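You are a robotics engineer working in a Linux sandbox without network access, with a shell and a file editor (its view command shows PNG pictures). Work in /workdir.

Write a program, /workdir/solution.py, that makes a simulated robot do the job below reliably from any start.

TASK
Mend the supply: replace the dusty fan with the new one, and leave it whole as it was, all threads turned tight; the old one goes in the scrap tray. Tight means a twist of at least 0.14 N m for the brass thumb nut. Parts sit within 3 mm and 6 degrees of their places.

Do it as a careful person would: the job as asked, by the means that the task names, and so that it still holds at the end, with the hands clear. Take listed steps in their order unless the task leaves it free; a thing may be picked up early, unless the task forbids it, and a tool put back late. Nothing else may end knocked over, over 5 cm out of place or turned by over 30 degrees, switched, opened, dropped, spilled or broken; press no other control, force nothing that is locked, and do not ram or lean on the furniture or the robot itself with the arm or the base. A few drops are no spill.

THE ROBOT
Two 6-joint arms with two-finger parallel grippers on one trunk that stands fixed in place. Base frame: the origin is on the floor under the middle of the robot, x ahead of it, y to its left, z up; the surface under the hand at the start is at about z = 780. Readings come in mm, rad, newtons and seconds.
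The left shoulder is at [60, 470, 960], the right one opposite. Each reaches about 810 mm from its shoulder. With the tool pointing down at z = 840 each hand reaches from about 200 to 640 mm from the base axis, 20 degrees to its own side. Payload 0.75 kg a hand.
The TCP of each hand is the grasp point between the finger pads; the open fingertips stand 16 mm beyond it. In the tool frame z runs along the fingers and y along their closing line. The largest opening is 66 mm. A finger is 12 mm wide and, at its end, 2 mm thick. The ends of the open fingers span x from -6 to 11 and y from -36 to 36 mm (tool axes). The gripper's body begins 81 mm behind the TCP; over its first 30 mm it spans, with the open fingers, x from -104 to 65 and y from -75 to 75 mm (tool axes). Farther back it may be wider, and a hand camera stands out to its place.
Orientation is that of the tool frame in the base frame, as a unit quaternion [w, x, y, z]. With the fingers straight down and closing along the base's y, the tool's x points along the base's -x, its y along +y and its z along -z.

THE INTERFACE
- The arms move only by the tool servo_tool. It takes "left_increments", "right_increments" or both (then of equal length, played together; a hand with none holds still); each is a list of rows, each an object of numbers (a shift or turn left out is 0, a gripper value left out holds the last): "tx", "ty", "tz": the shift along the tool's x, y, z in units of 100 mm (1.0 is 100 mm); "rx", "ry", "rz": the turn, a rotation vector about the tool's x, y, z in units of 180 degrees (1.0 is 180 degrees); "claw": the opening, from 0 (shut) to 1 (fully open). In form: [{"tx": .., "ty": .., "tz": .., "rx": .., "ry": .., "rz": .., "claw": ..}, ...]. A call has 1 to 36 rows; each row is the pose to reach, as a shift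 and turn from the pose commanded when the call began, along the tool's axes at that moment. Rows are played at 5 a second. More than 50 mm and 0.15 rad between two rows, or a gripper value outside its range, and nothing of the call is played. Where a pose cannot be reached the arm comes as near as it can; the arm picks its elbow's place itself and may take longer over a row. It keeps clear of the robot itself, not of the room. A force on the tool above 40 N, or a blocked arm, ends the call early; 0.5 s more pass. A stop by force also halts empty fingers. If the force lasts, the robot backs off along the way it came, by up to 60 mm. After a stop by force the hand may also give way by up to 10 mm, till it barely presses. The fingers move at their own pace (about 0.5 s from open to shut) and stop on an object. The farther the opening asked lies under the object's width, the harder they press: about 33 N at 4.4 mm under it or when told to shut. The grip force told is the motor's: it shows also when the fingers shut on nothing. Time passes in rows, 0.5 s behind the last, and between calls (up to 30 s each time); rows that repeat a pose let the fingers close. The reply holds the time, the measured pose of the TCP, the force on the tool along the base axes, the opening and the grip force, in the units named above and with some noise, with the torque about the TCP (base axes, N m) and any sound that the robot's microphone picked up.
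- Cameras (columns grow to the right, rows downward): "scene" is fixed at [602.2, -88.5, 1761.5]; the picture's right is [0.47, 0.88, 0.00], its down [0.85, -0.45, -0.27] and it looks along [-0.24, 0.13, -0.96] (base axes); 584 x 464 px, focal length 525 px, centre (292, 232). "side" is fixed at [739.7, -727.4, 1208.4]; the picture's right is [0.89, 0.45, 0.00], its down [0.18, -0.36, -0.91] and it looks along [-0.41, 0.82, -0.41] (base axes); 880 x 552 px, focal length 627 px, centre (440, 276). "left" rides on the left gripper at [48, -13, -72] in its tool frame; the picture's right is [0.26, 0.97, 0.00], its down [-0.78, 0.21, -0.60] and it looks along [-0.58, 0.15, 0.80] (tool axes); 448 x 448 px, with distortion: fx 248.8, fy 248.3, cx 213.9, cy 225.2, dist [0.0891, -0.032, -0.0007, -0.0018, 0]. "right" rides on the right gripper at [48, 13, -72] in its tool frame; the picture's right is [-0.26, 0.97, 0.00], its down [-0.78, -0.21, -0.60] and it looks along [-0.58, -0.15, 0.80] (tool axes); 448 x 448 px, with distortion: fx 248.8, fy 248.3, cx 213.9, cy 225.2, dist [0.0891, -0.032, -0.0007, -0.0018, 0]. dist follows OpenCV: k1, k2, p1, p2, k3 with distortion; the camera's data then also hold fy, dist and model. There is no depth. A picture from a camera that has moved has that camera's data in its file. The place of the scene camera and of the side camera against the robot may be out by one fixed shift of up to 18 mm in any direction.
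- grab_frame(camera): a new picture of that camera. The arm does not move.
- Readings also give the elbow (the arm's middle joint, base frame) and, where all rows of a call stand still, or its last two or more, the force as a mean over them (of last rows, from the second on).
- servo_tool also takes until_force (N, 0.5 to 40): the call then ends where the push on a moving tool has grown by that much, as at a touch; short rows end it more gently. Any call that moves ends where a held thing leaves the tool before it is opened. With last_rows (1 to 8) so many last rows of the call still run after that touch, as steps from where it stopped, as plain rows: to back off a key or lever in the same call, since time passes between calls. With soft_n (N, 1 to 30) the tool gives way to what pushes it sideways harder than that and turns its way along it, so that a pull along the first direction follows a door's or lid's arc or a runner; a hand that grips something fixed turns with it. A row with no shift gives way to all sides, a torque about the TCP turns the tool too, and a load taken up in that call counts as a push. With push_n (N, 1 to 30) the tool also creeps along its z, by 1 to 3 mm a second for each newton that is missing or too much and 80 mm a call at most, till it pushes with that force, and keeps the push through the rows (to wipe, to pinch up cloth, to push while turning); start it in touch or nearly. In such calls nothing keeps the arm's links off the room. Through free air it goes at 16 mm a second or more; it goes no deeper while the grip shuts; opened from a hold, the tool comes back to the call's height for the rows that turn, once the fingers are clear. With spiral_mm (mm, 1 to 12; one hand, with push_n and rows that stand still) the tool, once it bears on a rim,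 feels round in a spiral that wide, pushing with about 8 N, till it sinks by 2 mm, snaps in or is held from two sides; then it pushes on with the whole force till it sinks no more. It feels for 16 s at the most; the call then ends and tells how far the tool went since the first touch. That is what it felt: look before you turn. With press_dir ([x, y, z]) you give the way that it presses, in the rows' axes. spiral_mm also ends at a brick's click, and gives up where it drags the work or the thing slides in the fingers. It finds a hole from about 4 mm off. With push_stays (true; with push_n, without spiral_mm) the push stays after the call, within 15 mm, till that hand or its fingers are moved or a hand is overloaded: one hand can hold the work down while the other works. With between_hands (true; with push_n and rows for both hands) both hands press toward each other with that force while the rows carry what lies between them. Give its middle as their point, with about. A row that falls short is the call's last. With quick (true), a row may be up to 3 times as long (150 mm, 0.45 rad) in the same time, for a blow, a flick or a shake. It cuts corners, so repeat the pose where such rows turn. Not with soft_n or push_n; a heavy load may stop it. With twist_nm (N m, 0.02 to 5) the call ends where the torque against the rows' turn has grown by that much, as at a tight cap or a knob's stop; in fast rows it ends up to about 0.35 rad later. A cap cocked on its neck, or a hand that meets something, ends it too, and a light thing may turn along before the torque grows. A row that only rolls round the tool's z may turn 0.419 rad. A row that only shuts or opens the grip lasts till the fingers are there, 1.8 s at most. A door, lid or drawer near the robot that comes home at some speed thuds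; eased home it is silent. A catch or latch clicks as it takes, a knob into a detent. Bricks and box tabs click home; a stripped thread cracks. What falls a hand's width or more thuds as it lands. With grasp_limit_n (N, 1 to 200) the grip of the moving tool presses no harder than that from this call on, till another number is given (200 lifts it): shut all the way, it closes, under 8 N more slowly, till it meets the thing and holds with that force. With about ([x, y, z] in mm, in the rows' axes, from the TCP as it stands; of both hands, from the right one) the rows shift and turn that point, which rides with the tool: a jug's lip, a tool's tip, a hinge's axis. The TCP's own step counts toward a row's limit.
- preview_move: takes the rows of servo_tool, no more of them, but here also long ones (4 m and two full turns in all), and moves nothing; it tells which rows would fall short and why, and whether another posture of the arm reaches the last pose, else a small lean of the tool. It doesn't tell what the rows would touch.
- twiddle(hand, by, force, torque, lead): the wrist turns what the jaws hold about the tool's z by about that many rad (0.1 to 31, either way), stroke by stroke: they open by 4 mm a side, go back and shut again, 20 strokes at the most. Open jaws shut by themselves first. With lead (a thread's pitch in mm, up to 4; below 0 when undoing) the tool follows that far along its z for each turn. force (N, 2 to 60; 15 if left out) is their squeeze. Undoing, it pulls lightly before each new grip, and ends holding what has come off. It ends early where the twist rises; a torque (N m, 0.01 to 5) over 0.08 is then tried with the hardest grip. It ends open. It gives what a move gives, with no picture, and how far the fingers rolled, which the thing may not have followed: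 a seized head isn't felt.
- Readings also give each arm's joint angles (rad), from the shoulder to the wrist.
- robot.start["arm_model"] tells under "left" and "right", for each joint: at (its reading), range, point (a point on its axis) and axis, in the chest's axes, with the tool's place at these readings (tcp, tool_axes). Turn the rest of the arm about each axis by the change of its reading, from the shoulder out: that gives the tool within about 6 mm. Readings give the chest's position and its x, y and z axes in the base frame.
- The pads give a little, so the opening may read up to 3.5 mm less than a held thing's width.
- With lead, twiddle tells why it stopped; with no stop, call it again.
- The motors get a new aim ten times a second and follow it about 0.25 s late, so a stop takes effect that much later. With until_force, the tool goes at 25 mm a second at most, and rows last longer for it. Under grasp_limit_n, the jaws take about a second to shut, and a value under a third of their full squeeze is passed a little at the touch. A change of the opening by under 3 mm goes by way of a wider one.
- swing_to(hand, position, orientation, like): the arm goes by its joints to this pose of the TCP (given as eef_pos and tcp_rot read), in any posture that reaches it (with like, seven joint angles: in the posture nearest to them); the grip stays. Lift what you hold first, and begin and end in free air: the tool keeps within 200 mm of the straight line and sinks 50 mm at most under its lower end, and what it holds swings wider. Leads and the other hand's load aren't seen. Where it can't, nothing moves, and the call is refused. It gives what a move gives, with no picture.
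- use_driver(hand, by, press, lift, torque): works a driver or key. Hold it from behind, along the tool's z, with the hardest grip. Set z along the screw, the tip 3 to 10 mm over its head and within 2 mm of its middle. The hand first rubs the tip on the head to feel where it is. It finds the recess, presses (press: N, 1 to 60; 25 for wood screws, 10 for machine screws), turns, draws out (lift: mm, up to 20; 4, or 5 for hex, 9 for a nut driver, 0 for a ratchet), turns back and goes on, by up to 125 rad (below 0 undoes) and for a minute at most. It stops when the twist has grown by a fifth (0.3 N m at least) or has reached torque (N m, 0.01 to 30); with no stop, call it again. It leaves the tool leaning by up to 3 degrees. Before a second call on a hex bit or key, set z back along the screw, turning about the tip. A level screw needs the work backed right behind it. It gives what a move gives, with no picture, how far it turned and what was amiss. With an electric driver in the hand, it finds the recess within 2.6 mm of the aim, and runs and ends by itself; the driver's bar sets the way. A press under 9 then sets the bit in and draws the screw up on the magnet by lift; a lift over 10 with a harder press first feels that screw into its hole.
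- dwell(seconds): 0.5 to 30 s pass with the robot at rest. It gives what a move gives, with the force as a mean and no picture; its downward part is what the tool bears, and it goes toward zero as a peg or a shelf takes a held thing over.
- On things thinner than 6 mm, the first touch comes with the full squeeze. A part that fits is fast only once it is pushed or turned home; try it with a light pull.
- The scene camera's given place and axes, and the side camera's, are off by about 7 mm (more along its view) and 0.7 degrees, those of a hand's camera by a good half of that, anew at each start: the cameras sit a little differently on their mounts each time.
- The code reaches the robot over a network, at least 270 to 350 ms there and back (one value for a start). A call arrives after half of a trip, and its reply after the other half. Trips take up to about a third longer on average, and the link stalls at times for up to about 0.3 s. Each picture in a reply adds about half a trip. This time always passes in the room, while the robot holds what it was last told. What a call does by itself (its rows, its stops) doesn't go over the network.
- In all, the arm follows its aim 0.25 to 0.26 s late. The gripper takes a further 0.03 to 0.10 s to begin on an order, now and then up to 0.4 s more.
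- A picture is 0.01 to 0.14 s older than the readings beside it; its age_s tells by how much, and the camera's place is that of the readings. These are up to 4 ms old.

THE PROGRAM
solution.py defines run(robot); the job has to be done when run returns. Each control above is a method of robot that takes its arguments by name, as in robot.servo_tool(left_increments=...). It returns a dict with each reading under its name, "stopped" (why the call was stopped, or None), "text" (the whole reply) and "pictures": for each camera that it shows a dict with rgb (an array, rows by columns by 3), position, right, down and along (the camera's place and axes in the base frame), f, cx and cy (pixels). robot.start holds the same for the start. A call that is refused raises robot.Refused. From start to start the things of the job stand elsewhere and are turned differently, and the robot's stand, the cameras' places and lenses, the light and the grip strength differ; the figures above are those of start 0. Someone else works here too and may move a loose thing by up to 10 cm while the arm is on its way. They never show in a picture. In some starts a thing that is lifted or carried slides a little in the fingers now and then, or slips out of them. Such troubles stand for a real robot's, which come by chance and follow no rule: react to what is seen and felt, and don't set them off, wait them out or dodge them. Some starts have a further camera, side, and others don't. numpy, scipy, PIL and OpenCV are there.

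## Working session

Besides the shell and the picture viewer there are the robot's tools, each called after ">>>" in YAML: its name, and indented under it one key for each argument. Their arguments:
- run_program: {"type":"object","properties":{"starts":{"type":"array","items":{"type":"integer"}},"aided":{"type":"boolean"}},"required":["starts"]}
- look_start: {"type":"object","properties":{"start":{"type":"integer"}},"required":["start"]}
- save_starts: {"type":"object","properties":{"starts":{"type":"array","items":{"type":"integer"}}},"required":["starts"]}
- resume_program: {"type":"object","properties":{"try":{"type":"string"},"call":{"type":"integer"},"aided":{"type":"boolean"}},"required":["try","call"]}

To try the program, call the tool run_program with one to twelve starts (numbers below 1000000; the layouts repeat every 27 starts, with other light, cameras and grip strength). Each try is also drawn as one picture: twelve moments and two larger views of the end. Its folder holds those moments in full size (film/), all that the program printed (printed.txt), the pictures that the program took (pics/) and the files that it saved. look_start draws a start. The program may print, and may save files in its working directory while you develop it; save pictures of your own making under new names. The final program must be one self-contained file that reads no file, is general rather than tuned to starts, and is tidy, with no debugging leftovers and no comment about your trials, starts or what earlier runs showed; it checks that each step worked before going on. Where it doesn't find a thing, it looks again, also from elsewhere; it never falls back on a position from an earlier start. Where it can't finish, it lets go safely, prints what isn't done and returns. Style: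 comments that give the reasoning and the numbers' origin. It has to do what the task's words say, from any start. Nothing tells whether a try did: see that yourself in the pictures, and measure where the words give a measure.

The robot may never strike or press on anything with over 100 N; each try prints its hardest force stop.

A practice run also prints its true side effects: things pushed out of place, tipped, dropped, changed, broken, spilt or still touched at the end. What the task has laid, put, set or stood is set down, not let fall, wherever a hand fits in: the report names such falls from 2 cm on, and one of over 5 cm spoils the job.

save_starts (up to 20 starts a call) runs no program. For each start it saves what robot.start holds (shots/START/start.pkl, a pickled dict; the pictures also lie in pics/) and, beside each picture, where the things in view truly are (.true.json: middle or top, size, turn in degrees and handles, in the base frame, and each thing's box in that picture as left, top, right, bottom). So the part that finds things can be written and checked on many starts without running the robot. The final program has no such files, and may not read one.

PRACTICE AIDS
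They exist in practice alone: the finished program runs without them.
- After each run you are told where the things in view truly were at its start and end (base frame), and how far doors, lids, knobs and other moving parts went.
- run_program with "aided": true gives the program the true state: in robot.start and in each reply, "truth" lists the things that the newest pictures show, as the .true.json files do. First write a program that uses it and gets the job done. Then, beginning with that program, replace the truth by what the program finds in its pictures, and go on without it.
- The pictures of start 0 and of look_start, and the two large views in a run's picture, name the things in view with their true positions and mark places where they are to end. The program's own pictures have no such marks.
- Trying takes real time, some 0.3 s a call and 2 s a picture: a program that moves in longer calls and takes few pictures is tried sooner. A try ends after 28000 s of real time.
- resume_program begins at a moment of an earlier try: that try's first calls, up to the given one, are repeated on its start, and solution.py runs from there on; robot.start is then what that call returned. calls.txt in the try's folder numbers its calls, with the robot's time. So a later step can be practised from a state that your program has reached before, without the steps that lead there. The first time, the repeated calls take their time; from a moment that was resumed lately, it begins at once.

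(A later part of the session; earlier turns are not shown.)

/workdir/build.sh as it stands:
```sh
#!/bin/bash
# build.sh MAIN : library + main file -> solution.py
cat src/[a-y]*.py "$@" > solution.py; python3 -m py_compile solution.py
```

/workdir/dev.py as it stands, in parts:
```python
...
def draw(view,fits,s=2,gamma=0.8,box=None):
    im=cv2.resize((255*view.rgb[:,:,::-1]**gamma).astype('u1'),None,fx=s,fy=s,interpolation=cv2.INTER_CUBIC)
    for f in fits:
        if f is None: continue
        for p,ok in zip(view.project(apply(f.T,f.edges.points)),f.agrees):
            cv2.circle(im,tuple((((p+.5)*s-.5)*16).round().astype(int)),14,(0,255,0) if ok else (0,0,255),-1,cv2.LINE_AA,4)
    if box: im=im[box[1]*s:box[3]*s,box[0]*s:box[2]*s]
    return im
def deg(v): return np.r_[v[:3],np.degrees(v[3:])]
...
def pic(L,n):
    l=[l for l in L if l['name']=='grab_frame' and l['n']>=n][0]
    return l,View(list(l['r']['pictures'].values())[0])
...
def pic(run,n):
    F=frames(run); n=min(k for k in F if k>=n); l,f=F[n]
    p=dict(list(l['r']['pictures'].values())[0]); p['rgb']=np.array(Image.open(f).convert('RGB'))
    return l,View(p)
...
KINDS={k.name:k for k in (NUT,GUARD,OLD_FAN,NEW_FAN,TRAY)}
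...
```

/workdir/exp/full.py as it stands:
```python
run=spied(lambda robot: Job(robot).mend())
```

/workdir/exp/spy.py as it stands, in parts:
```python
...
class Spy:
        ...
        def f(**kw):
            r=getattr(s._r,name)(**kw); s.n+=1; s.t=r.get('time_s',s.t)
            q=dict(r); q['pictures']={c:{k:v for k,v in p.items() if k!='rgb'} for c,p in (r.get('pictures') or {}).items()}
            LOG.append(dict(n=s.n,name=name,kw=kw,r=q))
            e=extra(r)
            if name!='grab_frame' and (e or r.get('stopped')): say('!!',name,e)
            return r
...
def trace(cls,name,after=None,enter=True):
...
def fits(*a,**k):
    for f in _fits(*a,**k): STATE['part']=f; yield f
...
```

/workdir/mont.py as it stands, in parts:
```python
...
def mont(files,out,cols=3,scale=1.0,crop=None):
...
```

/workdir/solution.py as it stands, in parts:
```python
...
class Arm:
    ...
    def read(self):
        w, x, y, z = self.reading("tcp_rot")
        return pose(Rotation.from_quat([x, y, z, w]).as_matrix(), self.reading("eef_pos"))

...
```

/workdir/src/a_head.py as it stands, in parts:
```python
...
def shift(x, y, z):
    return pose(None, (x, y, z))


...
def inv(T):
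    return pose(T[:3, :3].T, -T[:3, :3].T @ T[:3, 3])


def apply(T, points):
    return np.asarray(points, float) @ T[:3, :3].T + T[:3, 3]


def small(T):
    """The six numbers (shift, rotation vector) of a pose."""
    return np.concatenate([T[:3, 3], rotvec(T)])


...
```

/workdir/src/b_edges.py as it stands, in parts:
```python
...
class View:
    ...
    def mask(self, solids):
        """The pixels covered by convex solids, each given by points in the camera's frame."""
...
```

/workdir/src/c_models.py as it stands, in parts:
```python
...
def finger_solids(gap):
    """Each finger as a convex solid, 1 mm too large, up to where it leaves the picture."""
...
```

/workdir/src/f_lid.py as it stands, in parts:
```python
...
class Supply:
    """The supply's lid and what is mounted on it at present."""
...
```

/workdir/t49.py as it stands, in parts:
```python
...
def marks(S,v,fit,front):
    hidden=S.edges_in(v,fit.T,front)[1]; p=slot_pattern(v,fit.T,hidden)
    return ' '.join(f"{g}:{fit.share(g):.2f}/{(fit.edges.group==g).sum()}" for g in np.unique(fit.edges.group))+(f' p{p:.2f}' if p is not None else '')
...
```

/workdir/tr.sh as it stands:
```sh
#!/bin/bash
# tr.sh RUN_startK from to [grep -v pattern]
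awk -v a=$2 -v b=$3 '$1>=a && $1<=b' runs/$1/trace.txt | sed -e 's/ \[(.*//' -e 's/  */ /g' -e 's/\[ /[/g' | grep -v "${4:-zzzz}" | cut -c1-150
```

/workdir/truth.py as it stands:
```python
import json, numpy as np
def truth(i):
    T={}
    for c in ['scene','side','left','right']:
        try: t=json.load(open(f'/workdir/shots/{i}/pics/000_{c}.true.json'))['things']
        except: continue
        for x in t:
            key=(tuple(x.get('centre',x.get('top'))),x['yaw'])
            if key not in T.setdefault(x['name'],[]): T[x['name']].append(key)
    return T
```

```bash
cd /workdir && ./tr.sh 012_start6 160 176; echo; ./tr.sh 012_start7 156 170; echo;  ./tr.sh 012_start3 172 184; echo; ./tr.sh 012_start6 338 346; echo; ./tr.sh 012_start0 320 332
```

```text
 160 316.8 lid 0.86 tcp [23.4 -1.1 46.4] tilt 0.4 at [386. 101.] -70 err [1.9 -3.3 1.8]
 161 320.0 move l [395. 78. 854.] miss [-1. -0.5 -0.5 -0. 0. -0.2] slack 77 lead [-32 -7]
 162 320.0 lid 0.86 tcp [25. -0.5 24.1] tilt 0.6 at [386. 101.] -70 err [2.5 -3.9 1.7]
 163 322.3 correct [1.4 0.5 -4.1 0.6 0. 0.4]
 164 322.3 lid 0.86 tcp [25.5 -0.1 21.7] tilt 0.8 at [386. 101.] -70 err [2.4 -3.9 1.7]
 165 324.6 correct [0.9 0.8 -1.7 0.8 0.1 -0. ]
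 166 324.6 lid 0.86 tcp [25.3 1.6 19.8] tilt 0.8 at [386. 101.] -70 err [2.3 -3.9 1.7]
 166 324.6 aligned
 167 326.9 gripped 48.9 33.5 [1.6 0. 19.8]
 168 326.9 held 0.38 [1.6 0. 19.8] axis [0.2 -0. ] gap 48.9
 169 330.5 move l [396. 78. 864.] miss [-0.1 0.1 -4.5 0.1 0. 0.2] slack 74 lead [-31 -6]
 170 330.5 lid 0.98 tcp [24.6 1.1 29.3] tilt 1.1 at [387. 101.] -70 err [2. -3.2 0.6]
 170 330.5 held 0.73 [2.5 0.1 18.8] axis [-1.2 -0.4] gap 48.9
 170 330.5 on lid [24.43 -1.13 10.38] rot [-0.1 0.7 -0.1]
 171 334.4 move l [397. 78. 878.] miss [-0.2 -0.3 -6.9 0.3 0.2 -0. ] slack 72 lead [-31 -6]
 172 334.4 lid 0.98 tcp [24.6 2.2 40.7] tilt 1.3 at [387. 100.] -70 err [2. -3. 0.5]
 172 334.4 held 0.81 [2.7 0.1 18.7] axis [-1.5 -0.6] gap 48.9
 172 334.4 on lid [24.49 -0.18 21.94] rot [-0.2 0.8 -0. ]
 173 338.3 move l [397. 78. 892.] miss [-0.6 0.9 -4.8 0.3 0.3 -0.1] slack 70 lead [-31 -6]
 174 338.3 lid 0.99 tcp [24.1 2.2 57.4] tilt 1.1 at [387. 101.] -70 err [2.4 -3. 0.7]
 174 338.3 held 0.82 [2.7 0.1 18.7] axis [-1.3 -0.5] gap 48.9
 174 338.3 on lid [24.03 -0.11 38.58] rot [-0.2 0.4 -0.1]
 174 338.3 drop_in_tray L
 174 338.3 lay_aside L R
 174 338.3 set_down L [337.9 -35.5 780. ] 66.0
 175 341.1 move l [397. 79. 920.] miss [-0.6 1.9 -4.7 0.4 0.3 0.1] slack 63 lead [-36 -10]
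 176 343.6 move l [340. -35. 920.] miss [-1.5 0.1 -0.5 -2.3 -1.5 -0.1] slack 12 lead [-37 -11]

 156 292.2 lid 0.97 tcp [12.8 -0.9 89. ] tilt 1.4 at [408. 108.] -111 err [-2. -3.7 -4.1]
 156 292.2 close_in L guard [0. 1. 17.] 
 157 294.9 move l [400. 85. 895.] miss [-1. 0.8 -3.8 0.5 0.3 -0. ] slack 56 lead [-31 -6]
 158 294.9 lid 0.94 tcp [26.3 0.8 61.6] tilt 0.4 at [408. 110.] -111 err [-1.6 -4. -4. ]
 159 297.7 move l [400. 86. 871.] miss [0.8 2.1 0.1 0.2 0.1 0.1] slack 62 lead [-31 -6]
 160 297.7 lid 0.89 tcp [21.5 0.2 41.2] tilt 0.5 at [408. 109.] -111 err [-1.5 -3.7 -3.8]
 161 299.9 correct [-0.5 -3.6 -4.2 -0.4 -0.3 0.1]
 162 299.9 lid 0.93 tcp [25.2 1. 37.6] tilt 0.2 at [408. 109.] -111 err [-1.5 -3.9 -4. ]
 162 299.9 aligned
 163 301.9 gripped 48.8 33.7 [1. -0. 17.6]
 164 301.9 held 0.31 [1. -0. 17.6] axis [-0.1 0. ] gap 48.8
 165 305.2 move l [400. 85. 879.] miss [-1. 0.3 -2.9 0.3 0.2 -0.2] slack 61 lead [-31 -7]
 166 305.2 lid 0.92 tcp [24.6 0. 46.5] tilt 0.3 at [408. 109.] -111 err [-1.2 -3.9 -3.8]
 166 305.2 held 0.78 [0.1 0. 16.2] axis [-0. 0.2] gap 48.8
 166 305.2 on lid [24.55 -0.2 30.28] rot [-0.3 -0.1 0.3]
 167 308.5 move l [399. 85. 889.] miss [-0.6 1.8 -4.5 0.4 0. -0. ] slack 60 lead [-31 -7]
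 168 308.5 lid 0.88 tcp [24. -0.9 54.6] tilt 0.7 at [408. 109.] -111 err [-1.3 -3.8 -3.6]
 168 308.5 held 0.77 [0.2 0. 16.1] axis [-0.2 0.1] gap 48.8
 168 308.5 on lid [23.81 -1.21 38.54] rot [-0.6 0.5 -0.1]
 168 308.5 lay_aside L L 
 168 308.5 set_down L [454.6 258.5 780. ] 66.0
 169 311.1 move l [399. 87. 920.] miss [-1.1 -0.7 -4. 0.3 0.3 -0.1] slack 51 lead [-35 -10]
 170 313.9 move l [455. 258. 920.] miss [0.7 2. -0.4 -0. -0.1 0.1] slack 115 lead [-35 -9]

 172 308.9 lid 0.88 tcp [25.1 0.5 39.5] tilt 0.4 at [465. 99.] -136 err [-0.2 3.5 0.8]
 173 311.0 correct [0.4 -0.3 -2.5 -0.3 -0.3 0.4]
 174 311.0 lid 0.88 tcp [25.4 -1.2 37.1] tilt 0.7 at [464. 99.] -136 err [0.1 3.4 0.7]
 175 313.1 correct [1.8 -1.3 -0.1 -0.5 -0.6 0.3]
 176 313.1 lid 0.88 tcp [25.4 1.6 36.8] tilt 0.1 at [465. 99.] -136 err [-0.3 3.4 0.7]
 176 313.1 aligned
 177 315.2 gripped 48.8 32.6 [1.6 0. 16.8]
 178 315.2 held 0.37 [1.6 0. 16.8] axis [-0.1 -0. ] gap 48.8
 179 318.4 move l [448. 80. 878.] miss [0.4 0.6 -1.9 0.2 0.1 0.1] slack 54 lead [-36 -7]
 180 318.4 lid 0.95 tcp [24. 0.7 46.1] tilt 0.6 at [465. 98.] -136 err [-0.6 2.9 0.3]
 180 318.4 held 0.68 [2. -0.1 15.8] axis [-1.1 0.1] gap 48.8
 180 318.4 on lid [24. -1.13 30.28] rot [-0.5 -0.1 0.3]
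 181 321.4 move l [448. 79. 889.] miss [-0.2 0.8 -1.8 0.3 0.2 0.2] slack 52 lead [-36 -7]
 182 321.4 lid 0.77 tcp [24.1 2.1 57.1] tilt 0.2 at [464. 98.] -137 err [-0.5 3.4 0.8]
 182 321.4 held 0.71 [1.9 -0. 15.8] axis [-1. 0.1] gap 48.8
 182 321.4 on lid [24.13 0.18 41.29] rot [-0.9 0.1 0.4]
 182 321.4 lay_aside L L 
 182 321.4 set_down L [523.4 254.7 780. ] 66.0
 183 324.0 move l [448. 80. 920.] miss [0.6 -0.3 0.2 0.1 -0. -0.2] slack 43 lead [-36 -7]
 184 326.8 move l [525. 254. 920.] miss [0.7 4. 0. 0. -0. 0.6] slack 80 lead [-35 -6]

 338 624.5 gripped 48.9 33.5 [1.4 0. 20.5]
 339 627.4 move l [555. 315. 846.] miss [-0.5 0.4 0.1 0.2 -0.2 0. ] slack 76 lead [-41 -9]
 340 630.3 move l [555. 316. 920.] miss [-0.8 0.4 0.6 -0.1 -0.1 0. ] slack 60 lead [-40 -8]
 342 636.4 move l [394. 77. 925.] miss [-1.8 0.1 1.1 0.1 0.1 -0.2] slack 56 lead [-39 -7]
 343 636.4 lid 0.99 tcp [23.8 -3.2 99.2] tilt 1.3 at [387. 101.] -70 err [2. -2.9 -0.5]
 343 636.4 held 0.76 [1.8 -0. 23.9] axis [-2.5 0.1] gap 48.9
 343 636.4 thread_on 
 344 638.8 move l [394. 77. 920.] miss [-0.2 0.3 0.6 -0.1 -0.1 0.1] slack 56 lead [-38 -6]
 345 640.4 move l [394. 77. 911.] miss [-0.9 2.3 -0.6 0.2 -0.1 0.1] slack 60 lead [-38 -6]
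 346 640.4 lid 0.99 tcp [22.6 -0.3 80.4] tilt 2.5 at [386. 101.] -70 err [2.1 -2.9 -0.3]
 346 640.4 held 0.75 [1.8 -0. 23.9] axis [-2.5 0.2] gap 48.9
 346 640.4 on lid [22.59 0.51 56.45] rot [0. 0.2 0.3]

 320 584.6 correct [3. 2. -2.3 -0. -0. -0.1]
 321 584.6 lid 0.74 tcp [24.6 -0.9 57.5] tilt 0.8 at [365. -56.] -131 err [-2.3 -0.1 -1.5]
 321 584.6 held 0.31 [0.5 0. 17.8] axis [0.1 -0. ] gap 48.8
 321 584.6 on lid [24.3 -0.37 39.65] rot [-0.1 0.8 0. ]
 322 587.1 correct [0.2 -0.2 -1.7 -0.7 0.5 -0. ]
 323 587.1 lid 0.75 tcp [24.1 -1.3 71. ] tilt 3.5 at [366. -56.] -131 err [11. -3.5 1.6]
 323 587.1 held 0.27 [0.5 0. 17.8] axis [0.1 -0. ] gap 48.8
 323 587.1 on lid [25.17 -0.74 53.15] rot [-0.1 -3.5 0. ]
 324 590.3 move r [351. -73. 886.] miss [-1.7 -0.9 10.4 0.5 -0.2 -0.6] slack 114 lead [-27 7]
 325 590.3 lid 0.76 tcp [25.9 -1.3 66.7] tilt 0.6 at [367. -55.] -131 err [11.4 -3.4 1.6]
 325 590.3 held 0.26 [0.5 0. 17.8] axis [0.1 -0. ] gap 48.8
 325 590.3 on lid [25.77 -0.78 48.9 ] rot [-0.3 0.6 -0.6]
 326 593.2 move r [352. -72. 886.] miss [-1. 1.2 10.8 0.7 -0.7 -0.7] slack 112 lead [-18 18]
 327 593.2 lid 0.75 tcp [20.2 -2.9 70.3] tilt 1.2 at [366. -57.] -131 err [15.1 -5.1 2.8]
 327 593.2 held 0.34 [0.5 0. 17.8] axis [0.1 -0. ] gap 49.0
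 327 593.2 on lid [20.5 -2.22 52.45] rot [0.3 -1.1 0.2]
 328 596.5 move r [351. -73. 886.] miss [2.5 5.3 5.7 1.1 -0.7 0.7] slack 119 lead [-18 18]
 329 596.5 lid 0.74 tcp [20. -1.9 57.6] tilt 3.6 at [368. -54.] -131 err [11.1 -3.2 1.6]
 329 596.5 held 0.25 [0.5 0. 17.8] axis [0.1 -0. ] gap 48.8
 329 596.5 on lid [18.85 -1.46 39.75] rot [-0.5 3.5 -0.2]
 330 599.3 correct [-2.4 -5. -1.8 -3. 2. 0.2]
 331 599.3 lid 0.78 tcp [22.7 -1. 58.3] tilt 2.6 at [368. -54.] -131 err [11.9 -3.5 1.9]
 331 599.3 held 0.23 [0.5 0. 17.8] axis [0.1 -0. ] gap 48.8
 331 599.3 on lid [21.88 -0.54 40.48] rot [-0.4 2.6 0.7]
 332 602.0 correct [-1.1 -2. -2.5 -2.2 1.4 -0.7]
```

```bash
cd /workdir && ./build.sh exp/spy.py exp/full.py && (python3 -m pyflakes solution.py 2>&1 | head; python3 - <<'E'
import ast,builtins,re
src=open('/workdir/solution.py').read(); t=ast.parse(src)
defs={n.name for n in ast.walk(t) if isinstance(n,(ast.FunctionDef,ast.ClassDef))}|{n.attr for n in ast.walk(t) if isinstance(n,ast.Attribute) and isinstance(n.ctx,ast.Store)}
used={(n.attr) for n in ast.walk(t) if isinstance(n,ast.Attribute) and isinstance(n.value,(ast.Name,ast.Attribute)) and (getattr(n.value,'id',None) or n.value.attr) in ('self','arm','worker','supply','bench','chain','kind','part')}
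print('undefined attrs',used-defs)
names={n.id for n in ast.walk(t) if isinstance(n,ast.Name) and isinstance(n.ctx,ast.Load)}
stored={n.id for n in ast.walk(t) if isinstance(n,ast.Name) and isinstance(n.ctx,ast.Store)}|{a.arg for n in ast.walk(t) if isinstance(n,ast.arguments) for a in n.args+n.kwonlyargs+[x for x in (n.vararg,n.kwarg) if x]}|defs|set(dir(builtins))
print('undefined names',names-stored)
E
) && cp /dev/stdin lint.sh <<'E'
#!/bin/bash
python3 - <<'P'
import ast,builtins,re
src=open('/workdir/solution.py').read(); t=ast.parse(src)
defs={n.name for n in ast.walk(t) if isinstance(n,(ast.FunctionDef,ast.ClassDef))}|{n.attr for n in ast.walk(t) if isinstance(n,ast.Attribute) and isinstance(n.ctx,ast.Store)}
used={(n.attr) for n in ast.walk(t) if isinstance(n,ast.Attribute) and isinstance(n.value,(ast.Name,ast.Attribute)) and (getattr(n.value,'id',None) or n.value.attr) in ('self','arm','worker','supply','bench','chain','kind','part')}
print('undefined attrs',used-defs)
names={n.id for n in ast.walk(t) if isinstance(n,ast.Name) and isinstance(n.ctx,ast.Load)}
stored={n.id for n in ast.walk(t) if isinstance(n,ast.Name) and isinstance(n.ctx,ast.Store)}|{a.arg for n in ast.walk(t) if isinstance(n,ast.arguments) for a in n.args+n.kwonlyargs+[x for x in (n.vararg,n.kwarg) if x]}|defs|set(dir(builtins))
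print('undefined names',names-stored)
allused=names|{n.attr for n in ast.walk(t) if isinstance(n,ast.Attribute) and isinstance(n.ctx,ast.Load)}
top={n.id for s in t.body if isinstance(s,ast.Assign) for n in ast.walk(s) if isinstance(n,ast.Name) and isinstance(n.ctx,ast.Store)}
print('unused',(defs|top)-allused)
P
E
chmod +x lint.sh; ./lint.sh; python3 -c "
import solution"; rm -f trace.txt; cat t27.py | head -40; grep -n "sits" runs/012_start1/trace.txt | head
```

```text
python3.13: No module named pyflakes
undefined attrs {'sum'}
undefined names {'pickle', 'Rotation', 'refusal', 'traceback', 'trouble', 'cv2', 'itertools', 'sys', 'collections', 'np'}
undefined attrs {'sum'}
undefined names {'itertools', 'collections', 'cv2', 'trouble', 'refusal', 'traceback', 'np', 'sys', 'Rotation', 'pickle'}
unused {'__getattr__', 'TIP'}
# offline: route planning on all layouts
from dev import *
import time,sys
ACROSS=QUARTERS[1::2]
ims=[]
for i in map(int,sys.argv[1:]) if sys.argv[1:] else range(27):
    s=start(i); t=truth(i); t0=time.time()
    P=lambda n,z: flat(*t[n][0][0][:2],z,np.radians(t[n][0][1]))
    if 'scrap tray' not in t or 'new fan' not in t: t=truth(i+27) if i<13 else t
    latest=dict(s); arms=[Arm(None,x,latest) for x in('left','right')]
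    v=View(s['pictures']['scene'])
    b=Bench(P('power supply',830),P('scrap tray',780) if 'scrap tray' in t else tray_in_scene(v),P('new fan',780) if 'new fan' in t else new_fan_in_scene(v),bare_table(v)); S=b.supply
    free=(MAP_X<480)&(np.abs(MAP_Y)<300)&(MAP_X>MAP_X[b.bare>0].min()); b.bare=np.maximum(b.bare,free*np.minimum(MAP_X-MAP_X[b.bare>0].min(),MAP_Y+300))
    sc=supply_in_scene(v); b.offset[:2]=(S.place[:3,3]-sc[:3,3])[:2]
    def slack(a): return min(a.chain.slack(S.at(p,58)) for p in STUDS)
    w=max(arms,key=slack); out=[f'{i} {w.side} {slack(w):.0f}']
    if slack(w)<18:
        d=unit((w.chain.shoulder-S.place[:3,3])*[1,1,0])*min(26-slack(w),40); S.place=shift(*d)@S.place
    def say(tag,r): 
        out.append(f"{tag}:{'NONE' if r is None else r.arm.side[0]+str(round(np.degrees(np.arcsin(np.hypot(*r.grasp[:2,2])))))+'>'+str(r.goal[:2,3].round().astype(int).tolist())}")
    def held(part): return [Route(w,grasp(part.kind,np.pi/2),None,0)]
    for k,(part,src) in enumerate([(b.nuts[0],S.place@shift(*STUDS[0][:2],31)),(b.nuts[1],S.place@shift(*STUDS[1][:2],31)),(b.guard,S.place@shift(25,0,20))]):
        S.nuts.pop(k,None)
        r=b.onto_table(part,src,held(part),w,QUARTERS if part.kind.round else ACROSS)
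        say(part.kind.name[-3:],r)
        if r: part.place=r.goal
    S.parts=[]; src=S.place@shift(25,0,0); taker=max(arms,key=lambda a:a.chain.slack(b.tray.place@DOWN)); o=b.old_fan
    r=b.into_tray(held(o))
    if r: say('TRAY',r)
    else:
        r=b.onto_table(o,src,held(o),taker); say('old',r)
        for k in range(4):
            if not r: break
            o.place=r.goal
            r=b.into_tray(b.takes(o,o.place,arms,40))
            if r: say('TRAY',r); break
            r=b.onto_table(o,o.place,b.takes(o,o.place,arms,36),taker); say('old',r)
    o.place=None; S.parts=[]; n=b.new_fan
    for k in range(5):
        r=b.onto_supply(n,b.takes(n,n.place,[w],8,ACROSS),SEAT)
497: 348  585.4    sits False 0.20 [-0.32  3.98  5.43 -4.29 -1.47  0.48]
502: 351  590.0    sits False 0.33 [-0.07  0.02  1.45 -5.13  0.13 -0.57]
672: 452  732.5    sits False 0.27 [ 1.29  2.5   3.71 -0.26  0.97 -0.54]
677: 455  737.3    sits False 0.40 [-0.6   0.59  1.89 -3.34  1.47 -1.64]
807: 534  855.0    sits False 0.18 [ 2.11  4.93  6.7  -2.68 -0.47  0.01]
812: 537  859.6    sits False 0.22 [-0.18  1.86  1.61 -3.34  1.07  0.74]
933: 610  970.5    sits False 0.20 [ 2.38  4.22  5.99 -3.47 -0.99  0.81]
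938: 613  975.1    sits False 0.16 [ 0.03  2.5  -0.52 -0.91 -0.01  0.  ]
```

```bash
cd /workdir && cat > t60.py <<'E'
from dev import *
import re
RUNS=[f'012_start{k}' for k in (0,1,3,6,7,10,19,24)]
ims=[]
for run in RUNS:
    for line in open(f'runs/{run}/trace.txt'):
        m=re.match(r'\s*(\d+) .*sits (\S+) (\S+)',line)
        if not m: continue
        l,v=pic(run,int(m[1])); f=[f for f in l['fits'] if f['kind']=='lid'][0]
        S=Supply(np.eye(4)); S.parts=[KINDS[p] for p in f['parts']]; S.nuts=f['nuts']; k=S.parts[-1]
        fingers=[apply(f['mount'],s) for s in finger_solids(f['gap'])]
        F=S.fit(v,f['T'],fingers,8); g=F.T@shift(25,0,S.height-k.height); best=None
        for fit in k.fits(v,g,v.mask(fingers),8,(30,30,6,2,2,10),15):
            if best is None or fit.score>best.score: best=fit
            if fit.score>=.72: break
        print(run[9:],m[1],m[2],k.name,f'lid {F.score:.2f} part {best.score:.2f}',deg(small(inv(g)@best.T)).round(1),np.round(best.marks(),2))
        if run.endswith('t1') and len(ims)<4: ims.append(draw(v,[best],s=2))
mont.mont(ims,'/workdir/v/m.png',2,1)
E
OMP_NUM_THREADS=1 python3 t60.py
```

```text
0 291 True new fan lid 0.97 part 0.92 [ 0.4  0.6  0.7  0.9 -0.9 -0.1] [0.89 1.   0.99]
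1 348 False new fan lid 0.84 part 0.90 [ 0.1 -0.7 -0.5 -1.  -0.3  0.3] [0.85 1.   0.97]
1 351 False new fan lid 0.94 part 0.87 [ 0.1 -0.5 -0.2 -1.  -0.1  0.1] [0.81 1.   0.96]
1 452 False new fan lid 0.95 part 0.87 [-0.2 -0.3 -0.2 -0.5  0.2 -0.3] [0.81 1.   0.97]
1 455 False new fan lid 0.97 part 0.84 [-0.2 -0.3 -0.2 -0.3  0.5 -0.5] [0.77 1.   0.96]
1 534 False new fan lid 0.98 part 0.88 [ 0.1  0.3  0.2  0.2 -0.2 -0.1] [0.82 1.   0.97]
1 537 False new fan lid 0.98 part 0.86 [ 0.1  0.4  0.3  0.4 -0.1 -0.1] [0.79 1.   0.97]
1 610 False new fan lid 0.90 part 0.89 [ 0.1 -0.5 -0.4 -0.8 -0.3  0.3] [0.84 1.   0.97]
1 613 False new fan lid 0.95 part 0.88 [ 0.1 -0.4 -0.1 -1.  -0.1  0.1] [0.82 1.   0.97]
3 365 True new fan lid 0.93 part 0.91 [ 0.4 -0.4  0.7 -0.3 -1.1 -0.3] [0.94 1.   0.88]
3 450 False guard lid 0.91 part 0.88 [-0.1 -0.1  0.1 -0.7  0.3  0.4] [1.   0.81 1.  ]
3 453 True guard lid 0.94 part 0.93 [-0.1 -0.1  0.2 -0.6  0.2  0.3] [0.98 0.9  0.99]
6 287 False new fan lid 0.93 part 0.87 [-0.4 -0.2  0.2 -0.5  0.7  0.3] [0.82 1.   0.95]
6 291 False new fan lid 0.97 part 0.96 [-0.2 -0.7  0.5 -1.4  0.3  0.2] [0.95 1.   0.97]
6 371 True new fan lid 0.94 part 0.89 [-0.3 -0.2  0.2 -0.4  0.7  0.2] [0.84 1.   0.95]
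6 580 True guard lid 0.95 part 0.92 [-0.1 -0.1  0.  -0.9  0.7  0.3] [0.96 0.89 0.99]
7 350 True new fan lid 0.94 part 0.93 [-0.  -0.6  0.5 -1.   0.  -0.2] [0.91 1.   0.95]
7 466 True guard lid 0.98 part 0.89 [-0.1 -0.   0.  -0.4  0.3 -0.1] [0.97 0.85 0.96]
10 293 True new fan lid 0.95 part 0.87 [ 0.3  0.3 -0.3  0.5 -0.3 -0.2] [0.84 1.   0.87]
10 343 True guard lid 0.96 part 0.91 [ 0.1 -0.1 -0.1 -0.3 -0.5 -0.1] [0.94 0.89 0.99]
19 340 True new fan lid 0.95 part 0.94 [-0.  -0.5  0.2 -0.9 -0.1  0.1] [0.95 1.   0.92]
19 382 True guard lid 0.95 part 0.91 [ 0.1 -0.2  0.1 -1.3 -0.9 -0.1] [0.92 0.89 0.99]
24 350 True new fan lid 0.96 part 0.84 [ 0.3 -0.6  0.5 -0.4 -0.6 -0. ] [0.92 1.   0.78]
24 395 True guard lid 0.96 part 0.93 [ 0.1 -0.2  0.5 -0.4 -0.9  0.1] [0.97 0.9  0.97]
```

>>> run_program:
  starts: [56,58,59,62,63,65,66,67,68,69,70,71]
  aided: true

```text
start 56: the program ran to its end; ended at 1061 s after 597 calls; force stops 0; side effects: none; picture: runs/013_start56/film.png
truly, at the start (base frame, mm): power supply middle [441.0, 145.0, 822.0], turned -108.0 degrees; new fan middle [601.0, 99.0, 790.0], turned 79.0 degrees; fan guard middle [433.0, 121.0, 853.0], turned -108.0 degrees; brass thumb nut middle [420.0, 146.0, 864.0], turned -108.0 degrees; brass thumb nut middle [446.0, 96.0, 864.0], turned -108.0 degrees; dusty fan middle [433.0, 121.0, 840.0], turned -108.0 degrees; scrap top [513.0, -25.0, 784.0], turned -89.0 degrees; scrap tray middle [513.0, -25.0, 794.0], turned -89.0 degrees
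truly, at the end (base frame, mm): power supply middle [435.0, 144.0, 822.0], turned -112.0 degrees; new fan middle [426.0, 121.0, 840.0], turned -112.0 degrees; fan guard middle [427.0, 122.0, 853.0], turned -112.0 degrees; brass thumb nut middle [437.0, 95.0, 864.0], turned -95.0 degrees; brass thumb nut middle [415.0, 147.0, 864.0], turned 83.0 degrees; dusty fan middle [513.0, -24.0, 794.0], turned -111.0 degrees; scrap top [513.0, -25.0, 784.0], turned -89.0 degrees
truly, parts that move: node 4 power button slides from 0 (shut) to 1 (open) mm: -0 at the start, -0 to -0 on the way, -0 at the end
The supply is mended.

start 58: the program ran to its end; ended at 1109 s after 583 calls; force stops 0; side effects: none; picture: runs/013_start58/film.png
truly, at the start (base frame, mm): power supply middle [392.0, -16.0, 822.0], turned -114.0 degrees; new fan middle [614.0, 200.0, 790.0], turned -148.0 degrees; fan guard middle [382.0, -38.0, 853.0], turned -114.0 degrees; brass thumb nut middle [372.0, -12.0, 864.0], turned -114.0 degrees; brass thumb nut middle [391.0, -65.0, 864.0], turned -114.0 degrees; dusty fan middle [382.0, -38.0, 840.0], turned -114.0 degrees; scrap top [569.0, -55.0, 784.0], turned 150.0 degrees; scrap tray middle [569.0, -55.0, 794.0], turned 150.0 degrees
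truly, at the end (base frame, mm): power supply middle [386.0, -18.0, 822.0], turned -110.0 degrees; new fan middle [377.0, -41.0, 840.0], turned -110.0 degrees; fan guard middle [378.0, -40.0, 853.0], turned -110.0 degrees; brass thumb nut middle [390.0, -67.0, 864.0], turned 101.0 degrees; brass thumb nut middle [366.0, -15.0, 864.0], turned 115.0 degrees; dusty fan middle [568.0, -52.0, 794.0], turned -29.0 degrees; scrap top [569.0, -55.0, 784.0], turned 150.0 degrees
truly, parts that move: test key slides from 0 (shut) to 2 (open) mm: -0 at the start, -0 to -0 on the way, -0 at the end; node 4 power button slides from 0 (shut) to 1 (open) mm: -0 at the start, -0 to -0 on the way, -0 at the end
The supply is mended.

start 59: the program ran to its end; ended at 1063 s after 636 calls; force stops 0; side effects: none; picture: runs/013_start59/film.png
truly, at the start (base frame, mm): power supply middle [460.0, -15.0, 822.0], turned -110.0 degrees; new fan middle [452.0, 153.0, 790.0], turned 128.0 degrees; fan guard middle [452.0, -39.0, 853.0], turned -110.0 degrees; brass thumb nut middle [440.0, -13.0, 864.0], turned -110.0 degrees; brass thumb nut middle [464.0, -64.0, 864.0], turned -110.0 degrees; dusty fan middle [452.0, -39.0, 840.0], turned -110.0 degrees; scrap top [488.0, -215.0, 784.0], turned -107.0 degrees; scrap tray middle [488.0, -215.0, 794.0], turned -107.0 degrees
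truly, at the end (base frame, mm): power supply middle [461.0, -71.0, 822.0], turned -146.0 degrees; new fan middle [441.0, -86.0, 840.0], turned -146.0 degrees; fan guard middle [440.0, -85.0, 853.0], turned -146.0 degrees; brass thumb nut middle [337.0, -138.0, 787.0], turned 10.0 degrees; brass thumb nut middle [345.0, -217.0, 787.0], turned -46.0 degrees; dusty fan middle [486.0, -217.0, 794.0], turned 73.0 degrees; scrap top [488.0, -215.0, 784.0], turned -107.0 degrees; scrap tray middle [488.0, -215.0, 794.0], turned -107.0 degrees
truly, parts that move: test key slides from 0 (shut) to 2 (open) mm: -0 at the start, -0 to -0 on the way, -0 at the end
Trouble at 'put on the near nut': the supply is not to be seen.
Trouble at 'put on the near nut': the supply is not to be seen.
Trouble at 'put on the near nut': the supply is not to be seen.
Trouble at 'put on the near nut': the supply is not to be seen.
Trouble at 'put on the near nut': the supply is not to be seen.
Not done: put on the near nut, put on the far nut, tighten the far nut, tighten the near nut.

start 62: the program ran to its end; ended at 1092 s after 646 calls; force stops 0; side effects: none; picture: runs/013_start62/film.png
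truly, at the start (base frame, mm): power supply middle [476.0, -70.0, 822.0], turned -112.0 degrees; new fan middle [541.0, 159.0, 790.0], turned -41.0 degrees; fan guard middle [467.0, -93.0, 853.0], turned -112.0 degrees; brass thumb nut middle [456.0, -67.0, 864.0], turned -112.0 degrees; brass thumb nut middle [478.0, -119.0, 864.0], turned -112.0 degrees; dusty fan middle [467.0, -93.0, 840.0], turned -112.0 degrees; scrap top [504.0, -255.0, 784.0], turned -73.0 degrees; scrap tray middle [504.0, -255.0, 794.0], turned -73.0 degrees
truly, at the end (base frame, mm): power supply middle [469.0, -70.0, 822.0], turned -116.0 degrees; new fan middle [458.0, -92.0, 840.0], turned -116.0 degrees; fan guard middle [459.0, -92.0, 853.0], turned -116.0 degrees; brass thumb nut middle [467.0, -119.0, 864.0], turned 99.0 degrees; brass thumb nut middle [449.0, -66.0, 864.0], turned -165.0 degrees; dusty fan middle [502.0, -253.0, 794.0], turned -163.0 degrees; scrap top [504.0, -255.0, 784.0], turned -73.0 degrees; scrap tray middle [504.0, -255.0, 794.0], turned -73.0 degrees
truly, parts that move: test key slides from 0 (shut) to 2 (open) mm: -0 at the start, -0 to -0 on the way, -0 at the end; node 4 power button slides from 0 (shut) to 1 (open) mm: -0 at the start, -0 to -0 on the way, -0 at the end
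Trouble at 'put on the far nut': the right hand does not settle in its place.
The supply is mended.

start 63: the program ran to its end; ended at 976 s after 516 calls; force stops 0; side effects: none; picture: runs/013_start63/film.png
truly, at the start (base frame, mm): power supply middle [422.0, 132.0, 822.0], turned -102.0 degrees; new fan middle [536.0, -27.0, 790.0], turned -114.0 degrees; fan guard middle [416.0, 107.0, 853.0], turned -102.0 degrees; brass thumb nut middle [401.0, 131.0, 864.0], turned -102.0 degrees; brass thumb nut middle [432.0, 83.0, 864.0], turned -102.0 degrees; dusty fan middle [416.0, 107.0, 840.0], turned -102.0 degrees; scrap top [405.0, -165.0, 784.0], turned -57.0 degrees; scrap tray middle [405.0, -165.0, 794.0], turned -57.0 degrees
truly, at the end (base frame, mm): power supply middle [414.0, 132.0, 822.0], turned -108.0 degrees; new fan middle [406.0, 109.0, 840.0], turned -108.0 degrees; fan guard middle [406.0, 109.0, 853.0], turned -108.0 degrees; brass thumb nut middle [393.0, 133.0, 864.0], turned 72.0 degrees; brass thumb nut middle [419.0, 83.0, 864.0], turned -74.0 degrees; dusty fan middle [402.0, -168.0, 794.0], turned 123.0 degrees; scrap top [405.0, -165.0, 784.0], turned -57.0 degrees; scrap tray middle [405.0, -165.0, 794.0], turned -57.0 degrees
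The supply is mended.

start 65: the program ran to its end; ended at 942 s after 475 calls; force stops 0; side effects: none; picture: runs/013_start65/film.png
truly, at the start (base frame, mm): power supply middle [396.0, -65.0, 822.0], turned -63.0 degrees; new fan middle [527.0, 63.0, 790.0], turned 103.0 degrees; fan guard middle [408.0, -87.0, 853.0], turned -63.0 degrees; brass thumb nut middle [381.0, -78.0, 864.0], turned -63.0 degrees; brass thumb nut middle [434.0, -96.0, 864.0], turned -63.0 degrees; dusty fan middle [408.0, -87.0, 840.0], turned -63.0 degrees; scrap top [376.0, -247.0, 784.0], turned -89.0 degrees; scrap tray middle [376.0, -247.0, 794.0], turned -89.0 degrees
truly, at the end (base frame, mm): power supply middle [392.0, -70.0, 822.0], turned -63.0 degrees; new fan middle [403.0, -93.0, 840.0], turned -63.0 degrees; fan guard middle [403.0, -93.0, 853.0], turned -63.0 degrees; brass thumb nut middle [376.0, -83.0, 864.0], turned 162.0 degrees; brass thumb nut middle [430.0, -101.0, 864.0], turned 72.0 degrees; dusty fan middle [373.0, -247.0, 794.0], turned 92.0 degrees; scrap top [376.0, -247.0, 784.0], turned -89.0 degrees; scrap tray middle [376.0, -247.0, 794.0], turned -89.0 degrees
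truly, parts that move: test key slides from 0 (shut) to 2 (open) mm: -0 at the start, -0 to -0 on the way, -0 at the end
The supply is mended.

start 66: the program ran to its end; ended at 986 s after 516 calls; force stops 0; side effects: none; picture: runs/013_start66/film.png
truly, at the start (base frame, mm): power supply middle [437.0, 83.0, 822.0], turned -133.0 degrees; new fan middle [353.0, -91.0, 790.0], turned -50.0 degrees; fan guard middle [420.0, 65.0, 853.0], turned -133.0 degrees; brass thumb nut middle [419.0, 93.0, 864.0], turned -133.0 degrees; brass thumb nut middle [422.0, 36.0, 864.0], turned -133.0 degrees; dusty fan middle [420.0, 65.0, 840.0], turned -133.0 degrees; scrap top [425.0, -257.0, 784.0], turned -65.0 degrees; scrap tray middle [425.0, -257.0, 794.0], turned -65.0 degrees
truly, at the end (base frame, mm): power supply middle [433.0, 85.0, 822.0], turned -135.0 degrees; new fan middle [416.0, 67.0, 840.0], turned -135.0 degrees; fan guard middle [415.0, 66.0, 853.0], turned -136.0 degrees; brass thumb nut middle [415.0, 39.0, 864.0], turned -5.0 degrees; brass thumb nut middle [415.0, 95.0, 864.0], turned 87.0 degrees; dusty fan middle [422.0, -259.0, 794.0], turned 115.0 degrees; scrap top [425.0, -257.0, 784.0], turned -65.0 degrees; scrap tray middle [425.0, -257.0, 794.0], turned -65.0 degrees
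truly, parts that move: test key slides from 0 (shut) to 2 (open) mm: -0 at the start, -0 to -0 on the way, -0 at the end
The supply is mended.

start 67: the program ran to its end; ended at 966 s after 500 calls; force stops 0; side effects: none; picture: runs/013_start67/film.png
truly, at the start (base frame, mm): power supply middle [329.0, -46.0, 822.0], turned -119.0 degrees; new fan middle [520.0, 168.0, 790.0], turned -30.0 degrees; fan guard middle [317.0, -68.0, 853.0], turned -119.0 degrees; brass thumb nut middle [309.0, -41.0, 864.0], turned -119.0 degrees; brass thumb nut middle [324.0, -95.0, 864.0], turned -119.0 degrees; dusty fan middle [317.0, -68.0, 840.0], turned -119.0 degrees; scrap top [516.0, -75.0, 784.0], turned -48.0 degrees; scrap tray middle [516.0, -75.0, 794.0], turned -48.0 degrees
truly, at the end (base frame, mm): power supply middle [328.0, -47.0, 822.0], turned -119.0 degrees; new fan middle [315.0, -69.0, 840.0], turned -119.0 degrees; fan guard middle [315.0, -69.0, 853.0], turned -119.0 degrees; brass thumb nut middle [296.0, -193.0, 787.0], turned -93.0 degrees; brass thumb nut middle [139.0, -83.0, 53.0], turned -28.0 degrees; dusty fan middle [511.0, -75.0, 794.0], turned -48.0 degrees; scrap top [516.0, -75.0, 784.0], turned -48.0 degrees
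truly, parts that move: test key slides from 0 (shut) to 2 (open) mm: -0 at the start, -0 to -0 on the way, -0 at the end
Trouble at 'put on the near nut': the thumb nut is not to be seen.
Trouble at 'put on the near nut': the thumb nut is not to be found.
Trouble at 'put on the near nut': the thumb nut is not to be found.
Trouble at 'put on the near nut': the thumb nut is not to be found.
Trouble at 'put on the near nut': the thumb nut is not to be found.
Not done: put on the near nut, put on the far nut, tighten the far nut, tighten the near nut.

start 68: the program ran to its end; ended at 1104 s after 603 calls; force stops 0; side effects: none; picture: runs/013_start68/film.png
truly, at the start (base frame, mm): power supply middle [421.0, -10.0, 822.0], turned -66.0 degrees; new fan middle [440.0, 197.0, 790.0], turned 109.0 degrees; fan guard middle [431.0, -33.0, 853.0], turned -66.0 degrees; brass thumb nut middle [405.0, -23.0, 864.0], turned -66.0 degrees; brass thumb nut middle [458.0, -43.0, 864.0], turned -66.0 degrees; dusty fan middle [431.0, -33.0, 840.0], turned -66.0 degrees; scrap top [390.0, -239.0, 784.0], turned -127.0 degrees; scrap tray middle [390.0, -239.0, 794.0], turned -127.0 degrees
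truly, at the end (base frame, mm): power supply middle [409.0, -25.0, 822.0], turned -65.0 degrees; new fan middle [419.0, -49.0, 840.0], turned -65.0 degrees; fan guard middle [419.0, -49.0, 853.0], turned -65.0 degrees; brass thumb nut middle [446.0, -58.0, 864.0], turned 47.0 degrees; brass thumb nut middle [393.0, -38.0, 864.0], turned -109.0 degrees; dusty fan middle [390.0, -240.0, 794.0], turned 53.0 degrees; scrap top [390.0, -239.0, 784.0], turned -127.0 degrees; scrap tray middle [390.0, -239.0, 794.0], turned -127.0 degrees
truly, parts that move: test key slides from 0 (shut) to 2 (open) mm: -0 at the start, -0 to -0 on the way, -0 at the end
The supply is mended.

start 69: the program ran to its end; ended at 1017 s after 488 calls; force stops 0; side effects: none; picture: runs/013_start69/film.png
truly, at the start (base frame, mm): power supply middle [382.0, -55.0, 822.0], turned -14.0 degrees; new fan middle [327.0, 103.0, 790.0], turned 166.0 degrees; fan guard middle [406.0, -61.0, 853.0], turned -14.0 degrees; brass thumb nut middle [382.0, -76.0, 864.0], turned -14.0 degrees; brass thumb nut middle [431.0, -46.0, 864.0], turned -14.0 degrees; dusty fan middle [406.0, -61.0, 840.0], turned -14.0 degrees; scrap top [355.0, -258.0, 784.0], turned -105.0 degrees; scrap tray middle [355.0, -258.0, 794.0], turned -105.0 degrees
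truly, at the end (base frame, mm): power supply middle [383.0, -61.0, 822.0], turned -19.0 degrees; new fan middle [407.0, -70.0, 840.0], turned -19.0 degrees; fan guard middle [407.0, -70.0, 853.0], turned -19.0 degrees; brass thumb nut middle [497.0, -161.0, 787.0], turned 95.0 degrees; brass thumb nut middle [373.0, 138.0, 790.0], turned -76.0 degrees; dusty fan middle [354.0, -258.0, 794.0], turned 76.0 degrees; scrap top [355.0, -258.0, 784.0], turned -105.0 degrees; scrap tray middle [355.0, -258.0, 794.0], turned -105.0 degrees; black charger middle [440.0, 815.0, 794.0], turned -75.0 degrees
Trouble at 'take off the far nut': the thumb nut slipped out of the right hand.
Trouble at 'clear the hands': the thumb nut is not to be found.
Trouble at 'mount the guard': the guard is not to be seen.
Trouble at 'put on the near nut': the thumb nut is not to be found.
Trouble at 'put on the near nut': the thumb nut is not to be found.
Trouble at 'put on the near nut': the thumb nut is not to be found.
Trouble at 'put on the near nut': the thumb nut is not to be found.
Trouble at 'put on the near nut': the thumb nut is not to be found.
Not done: put on the near nut, put on the far nut, tighten the far nut, tighten the near nut.

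start 70: the program ran to its end; ended at 1032 s after 552 calls; force stops 0; side effects: none; picture: runs/013_start70/film.png
truly, at the start (base frame, mm): power supply middle [441.0, 69.0, 822.0], turned -171.0 degrees; new fan middle [557.0, -38.0, 790.0], turned -12.0 degrees; fan guard middle [416.0, 64.0, 853.0], turned -171.0 degrees; brass thumb nut middle [432.0, 87.0, 864.0], turned -171.0 degrees; brass thumb nut middle [400.0, 41.0, 864.0], turned -171.0 degrees; dusty fan middle [416.0, 64.0, 840.0], turned -171.0 degrees; scrap top [494.0, -187.0, 784.0], turned 34.0 degrees; scrap tray middle [494.0, -187.0, 794.0], turned 34.0 degrees
truly, at the end (base frame, mm): power supply middle [435.0, 76.0, 822.0], turned -172.0 degrees; new fan middle [410.0, 73.0, 840.0], turned -172.0 degrees; fan guard middle [410.0, 73.0, 853.0], turned -172.0 degrees; brass thumb nut middle [428.0, 95.0, 864.0], turned -46.0 degrees; brass thumb nut middle [394.0, 50.0, 864.0], turned -29.0 degrees; dusty fan middle [492.0, -187.0, 794.0], turned 34.0 degrees; scrap top [494.0, -187.0, 784.0], turned 34.0 degrees; scrap tray middle [494.0, -187.0, 794.0], turned 34.0 degrees
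truly, parts that move: node 4 power button slides from 0 (shut) to 1 (open) mm: -0 at the start, -0 to -0 on the way, -0 at the end
The supply is mended.

start 71: the program ran to its end; ended at 1028 s after 583 calls; force stops 0; side effects: none; picture: runs/013_start71/film.png
truly, at the start (base frame, mm): power supply middle [498.0, -120.0, 822.0], turned -137.0 degrees; new fan middle [498.0, 56.0, 790.0], turned -30.0 degrees; fan guard middle [479.0, -137.0, 853.0], turned -137.0 degrees; brass thumb nut middle [480.0, -109.0, 864.0], turned -137.0 degrees; brass thumb nut middle [479.0, -166.0, 864.0], turned -137.0 degrees; dusty fan middle [479.0, -137.0, 840.0], turned -137.0 degrees; scrap top [429.0, -316.0, 784.0], turned -95.0 degrees; scrap tray middle [429.0, -316.0, 794.0], turned -95.0 degrees
truly, at the end (base frame, mm): power supply middle [484.0, -131.0, 822.0], turned -143.0 degrees; new fan middle [464.0, -146.0, 840.0], turned -143.0 degrees; fan guard middle [464.0, -147.0, 853.0], turned -143.0 degrees; brass thumb nut middle [468.0, -119.0, 864.0], turned 100.0 degrees; brass thumb nut middle [460.0, -175.0, 864.0], turned 67.0 degrees; dusty fan middle [428.0, -317.0, 794.0], turned 85.0 degrees; scrap top [429.0, -316.0, 784.0], turned -95.0 degrees; scrap tray middle [429.0, -316.0, 794.0], turned -95.0 degrees
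truly, parts that move: test key slides from 0 (shut) to 2 (open) mm: -0 at the start, -0 to -0 on the way, -0 at the end
Trouble at 'put on the far nut': the thumb nut is not to be seen.
Trouble at 'put on the far nut': the thumb nut is not to be seen.
Trouble at 'put on the far nut': the thumb nut is not to be seen.
Trouble at 'put on the far nut': the thumb nut is not to be seen.
The supply is mended.
```

```bash
cd /workdir; for s in 59 62 67 69 71; do echo == $s; grep -n "xx\|!!\|slide" runs/013_start$s/trace.txt | cut -c1-170 | head -14; done
```

```text
== 59
7:   5   11.1      slide  
29:  25   39.2      slide  
50:  44   64.5      slide  
602: 430  700.9      xx see_supply the supply is not to be seen
603: 430  700.9      xx held_on_lid the supply is not to be seen
604: 430  700.9      xx align the supply is not to be seen
605: 430  700.9      xx thread_on the supply is not to be seen
606: 430  700.9    xx put_on_nut the supply is not to be seen
667: 480  785.7      xx see_supply the supply is not to be seen
668: 480  785.7      xx held_on_lid the supply is not to be seen
669: 480  785.7      xx align the supply is not to be seen
670: 480  785.7      xx thread_on the supply is not to be seen
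671: 480  785.7    xx put_on_nut the supply is not to be seen
725: 523  860.8      xx see_supply the supply is not to be seen
== 62
765: 513  838.5      xx align the right hand does not settle in its place
766: 513  838.5      xx thread_on the right hand does not settle in its place
767: 513  838.5    xx put_on_nut the right hand does not settle in its place
905: 616 1022.5    !! servo_tool ['stopped in row 32 (right hand): the torque grew by the amount asked; the commanded pose is now the measured one']
911: 621 1038.5    !! servo_tool ['stopped in row 27 (right hand): the torque grew by the amount asked; the commanded pose is now the measured one']
929: 635 1065.3    !! servo_tool ['stopped in row 28 (right hand): the torque grew by the amount asked; the commanded pose is now the measured one']
937: 642 1083.6    !! servo_tool ['stopped in row 27 (right hand): the torque grew by the amount asked; the commanded pose is now the measured one']
== 67
476: 327  608.8          xx see_part the thumb nut is not to be seen
477: 327  608.8          xx close_in the thumb nut is not to be seen
478: 327  608.8        xx fetch the thumb nut is not to be seen
479: 327  608.8      xx make_ready the thumb nut is not to be seen
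480: 327  608.8    xx put_on_nut the thumb nut is not to be seen
548: 368  683.2    !! servo_tool ['heard: thud']
569: 382  701.0        xx see_part the thumb nut is not to be seen
571: 384  704.6        xx see_part the thumb nut is not to be seen
573: 386  707.3        xx see_part the thumb nut is not to be seen
575: 389  712.9        xx see_part the thumb nut is not to be seen
577: 392  718.5        xx see_part the thumb nut is not to be seen
579: 395  725.8        xx see_part the thumb nut is not to be seen
581: 398  731.3        xx see_part the thumb nut is not to be seen
584: 401  740.8        xx see_part the thumb nut is not to be seen
== 69
69:  55  116.5        !! servo_tool ['stopped in row 10 (right hand): the held thing left the tool; the commanded pose is now the measured one']
70:  55  116.5        xx move the thumb nut slipped out of the right hand
71:  55  116.5        xx set_down the thumb nut slipped out of the right hand
72:  55  116.5      xx lay_aside the thumb nut slipped out of the right hand
73:  55  116.5    xx take_off_nut the thumb nut slipped out of the right hand
76:  56  118.0      xx put_away the thumb nut slipped out of the right hand
85:  62  124.6        xx see_part the thumb nut is not to be seen
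87:  64  129.7        xx see_part the thumb nut is not to be seen
89:  66  132.5        xx see_part the thumb nut is not to be seen
91:  69  138.2        xx see_part the thumb nut is not to be seen
93:  72  143.9        xx see_part the thumb nut is not to be seen
95:  75  151.2        xx see_part the thumb nut is not to be seen
97:  78  157.1        xx see_part the thumb nut is not to be seen
100:  81  167.2        xx see_part the thumb nut is not to be seen
== 71
579: 400  714.9          xx see_part the thumb nut is not to be seen
580: 400  714.9          xx close_in the thumb nut is not to be seen
581: 400  714.9        xx fetch the thumb nut is not to be seen
582: 400  714.9      xx make_ready the thumb nut is not to be seen
583: 400  714.9    xx put_on_nut the thumb nut is not to be seen
596: 408  730.5        xx see_part the thumb nut is not to be seen
597: 408  730.5        xx fetch the thumb nut is not to be seen
598: 408  730.5      xx make_ready the thumb nut is not to be seen
599: 408  730.5    xx put_on_nut the thumb nut is not to be seen
609: 412  737.0          xx see_part the thumb nut is not to be seen
614: 417  745.2        xx see_part the thumb nut is not to be seen
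615: 417  745.2        xx fetch the thumb nut is not to be seen
616: 417  745.2      xx make_ready the thumb nut is not to be seen
617: 417  745.2    xx put_on_nut the thumb nut is not to be seen
```

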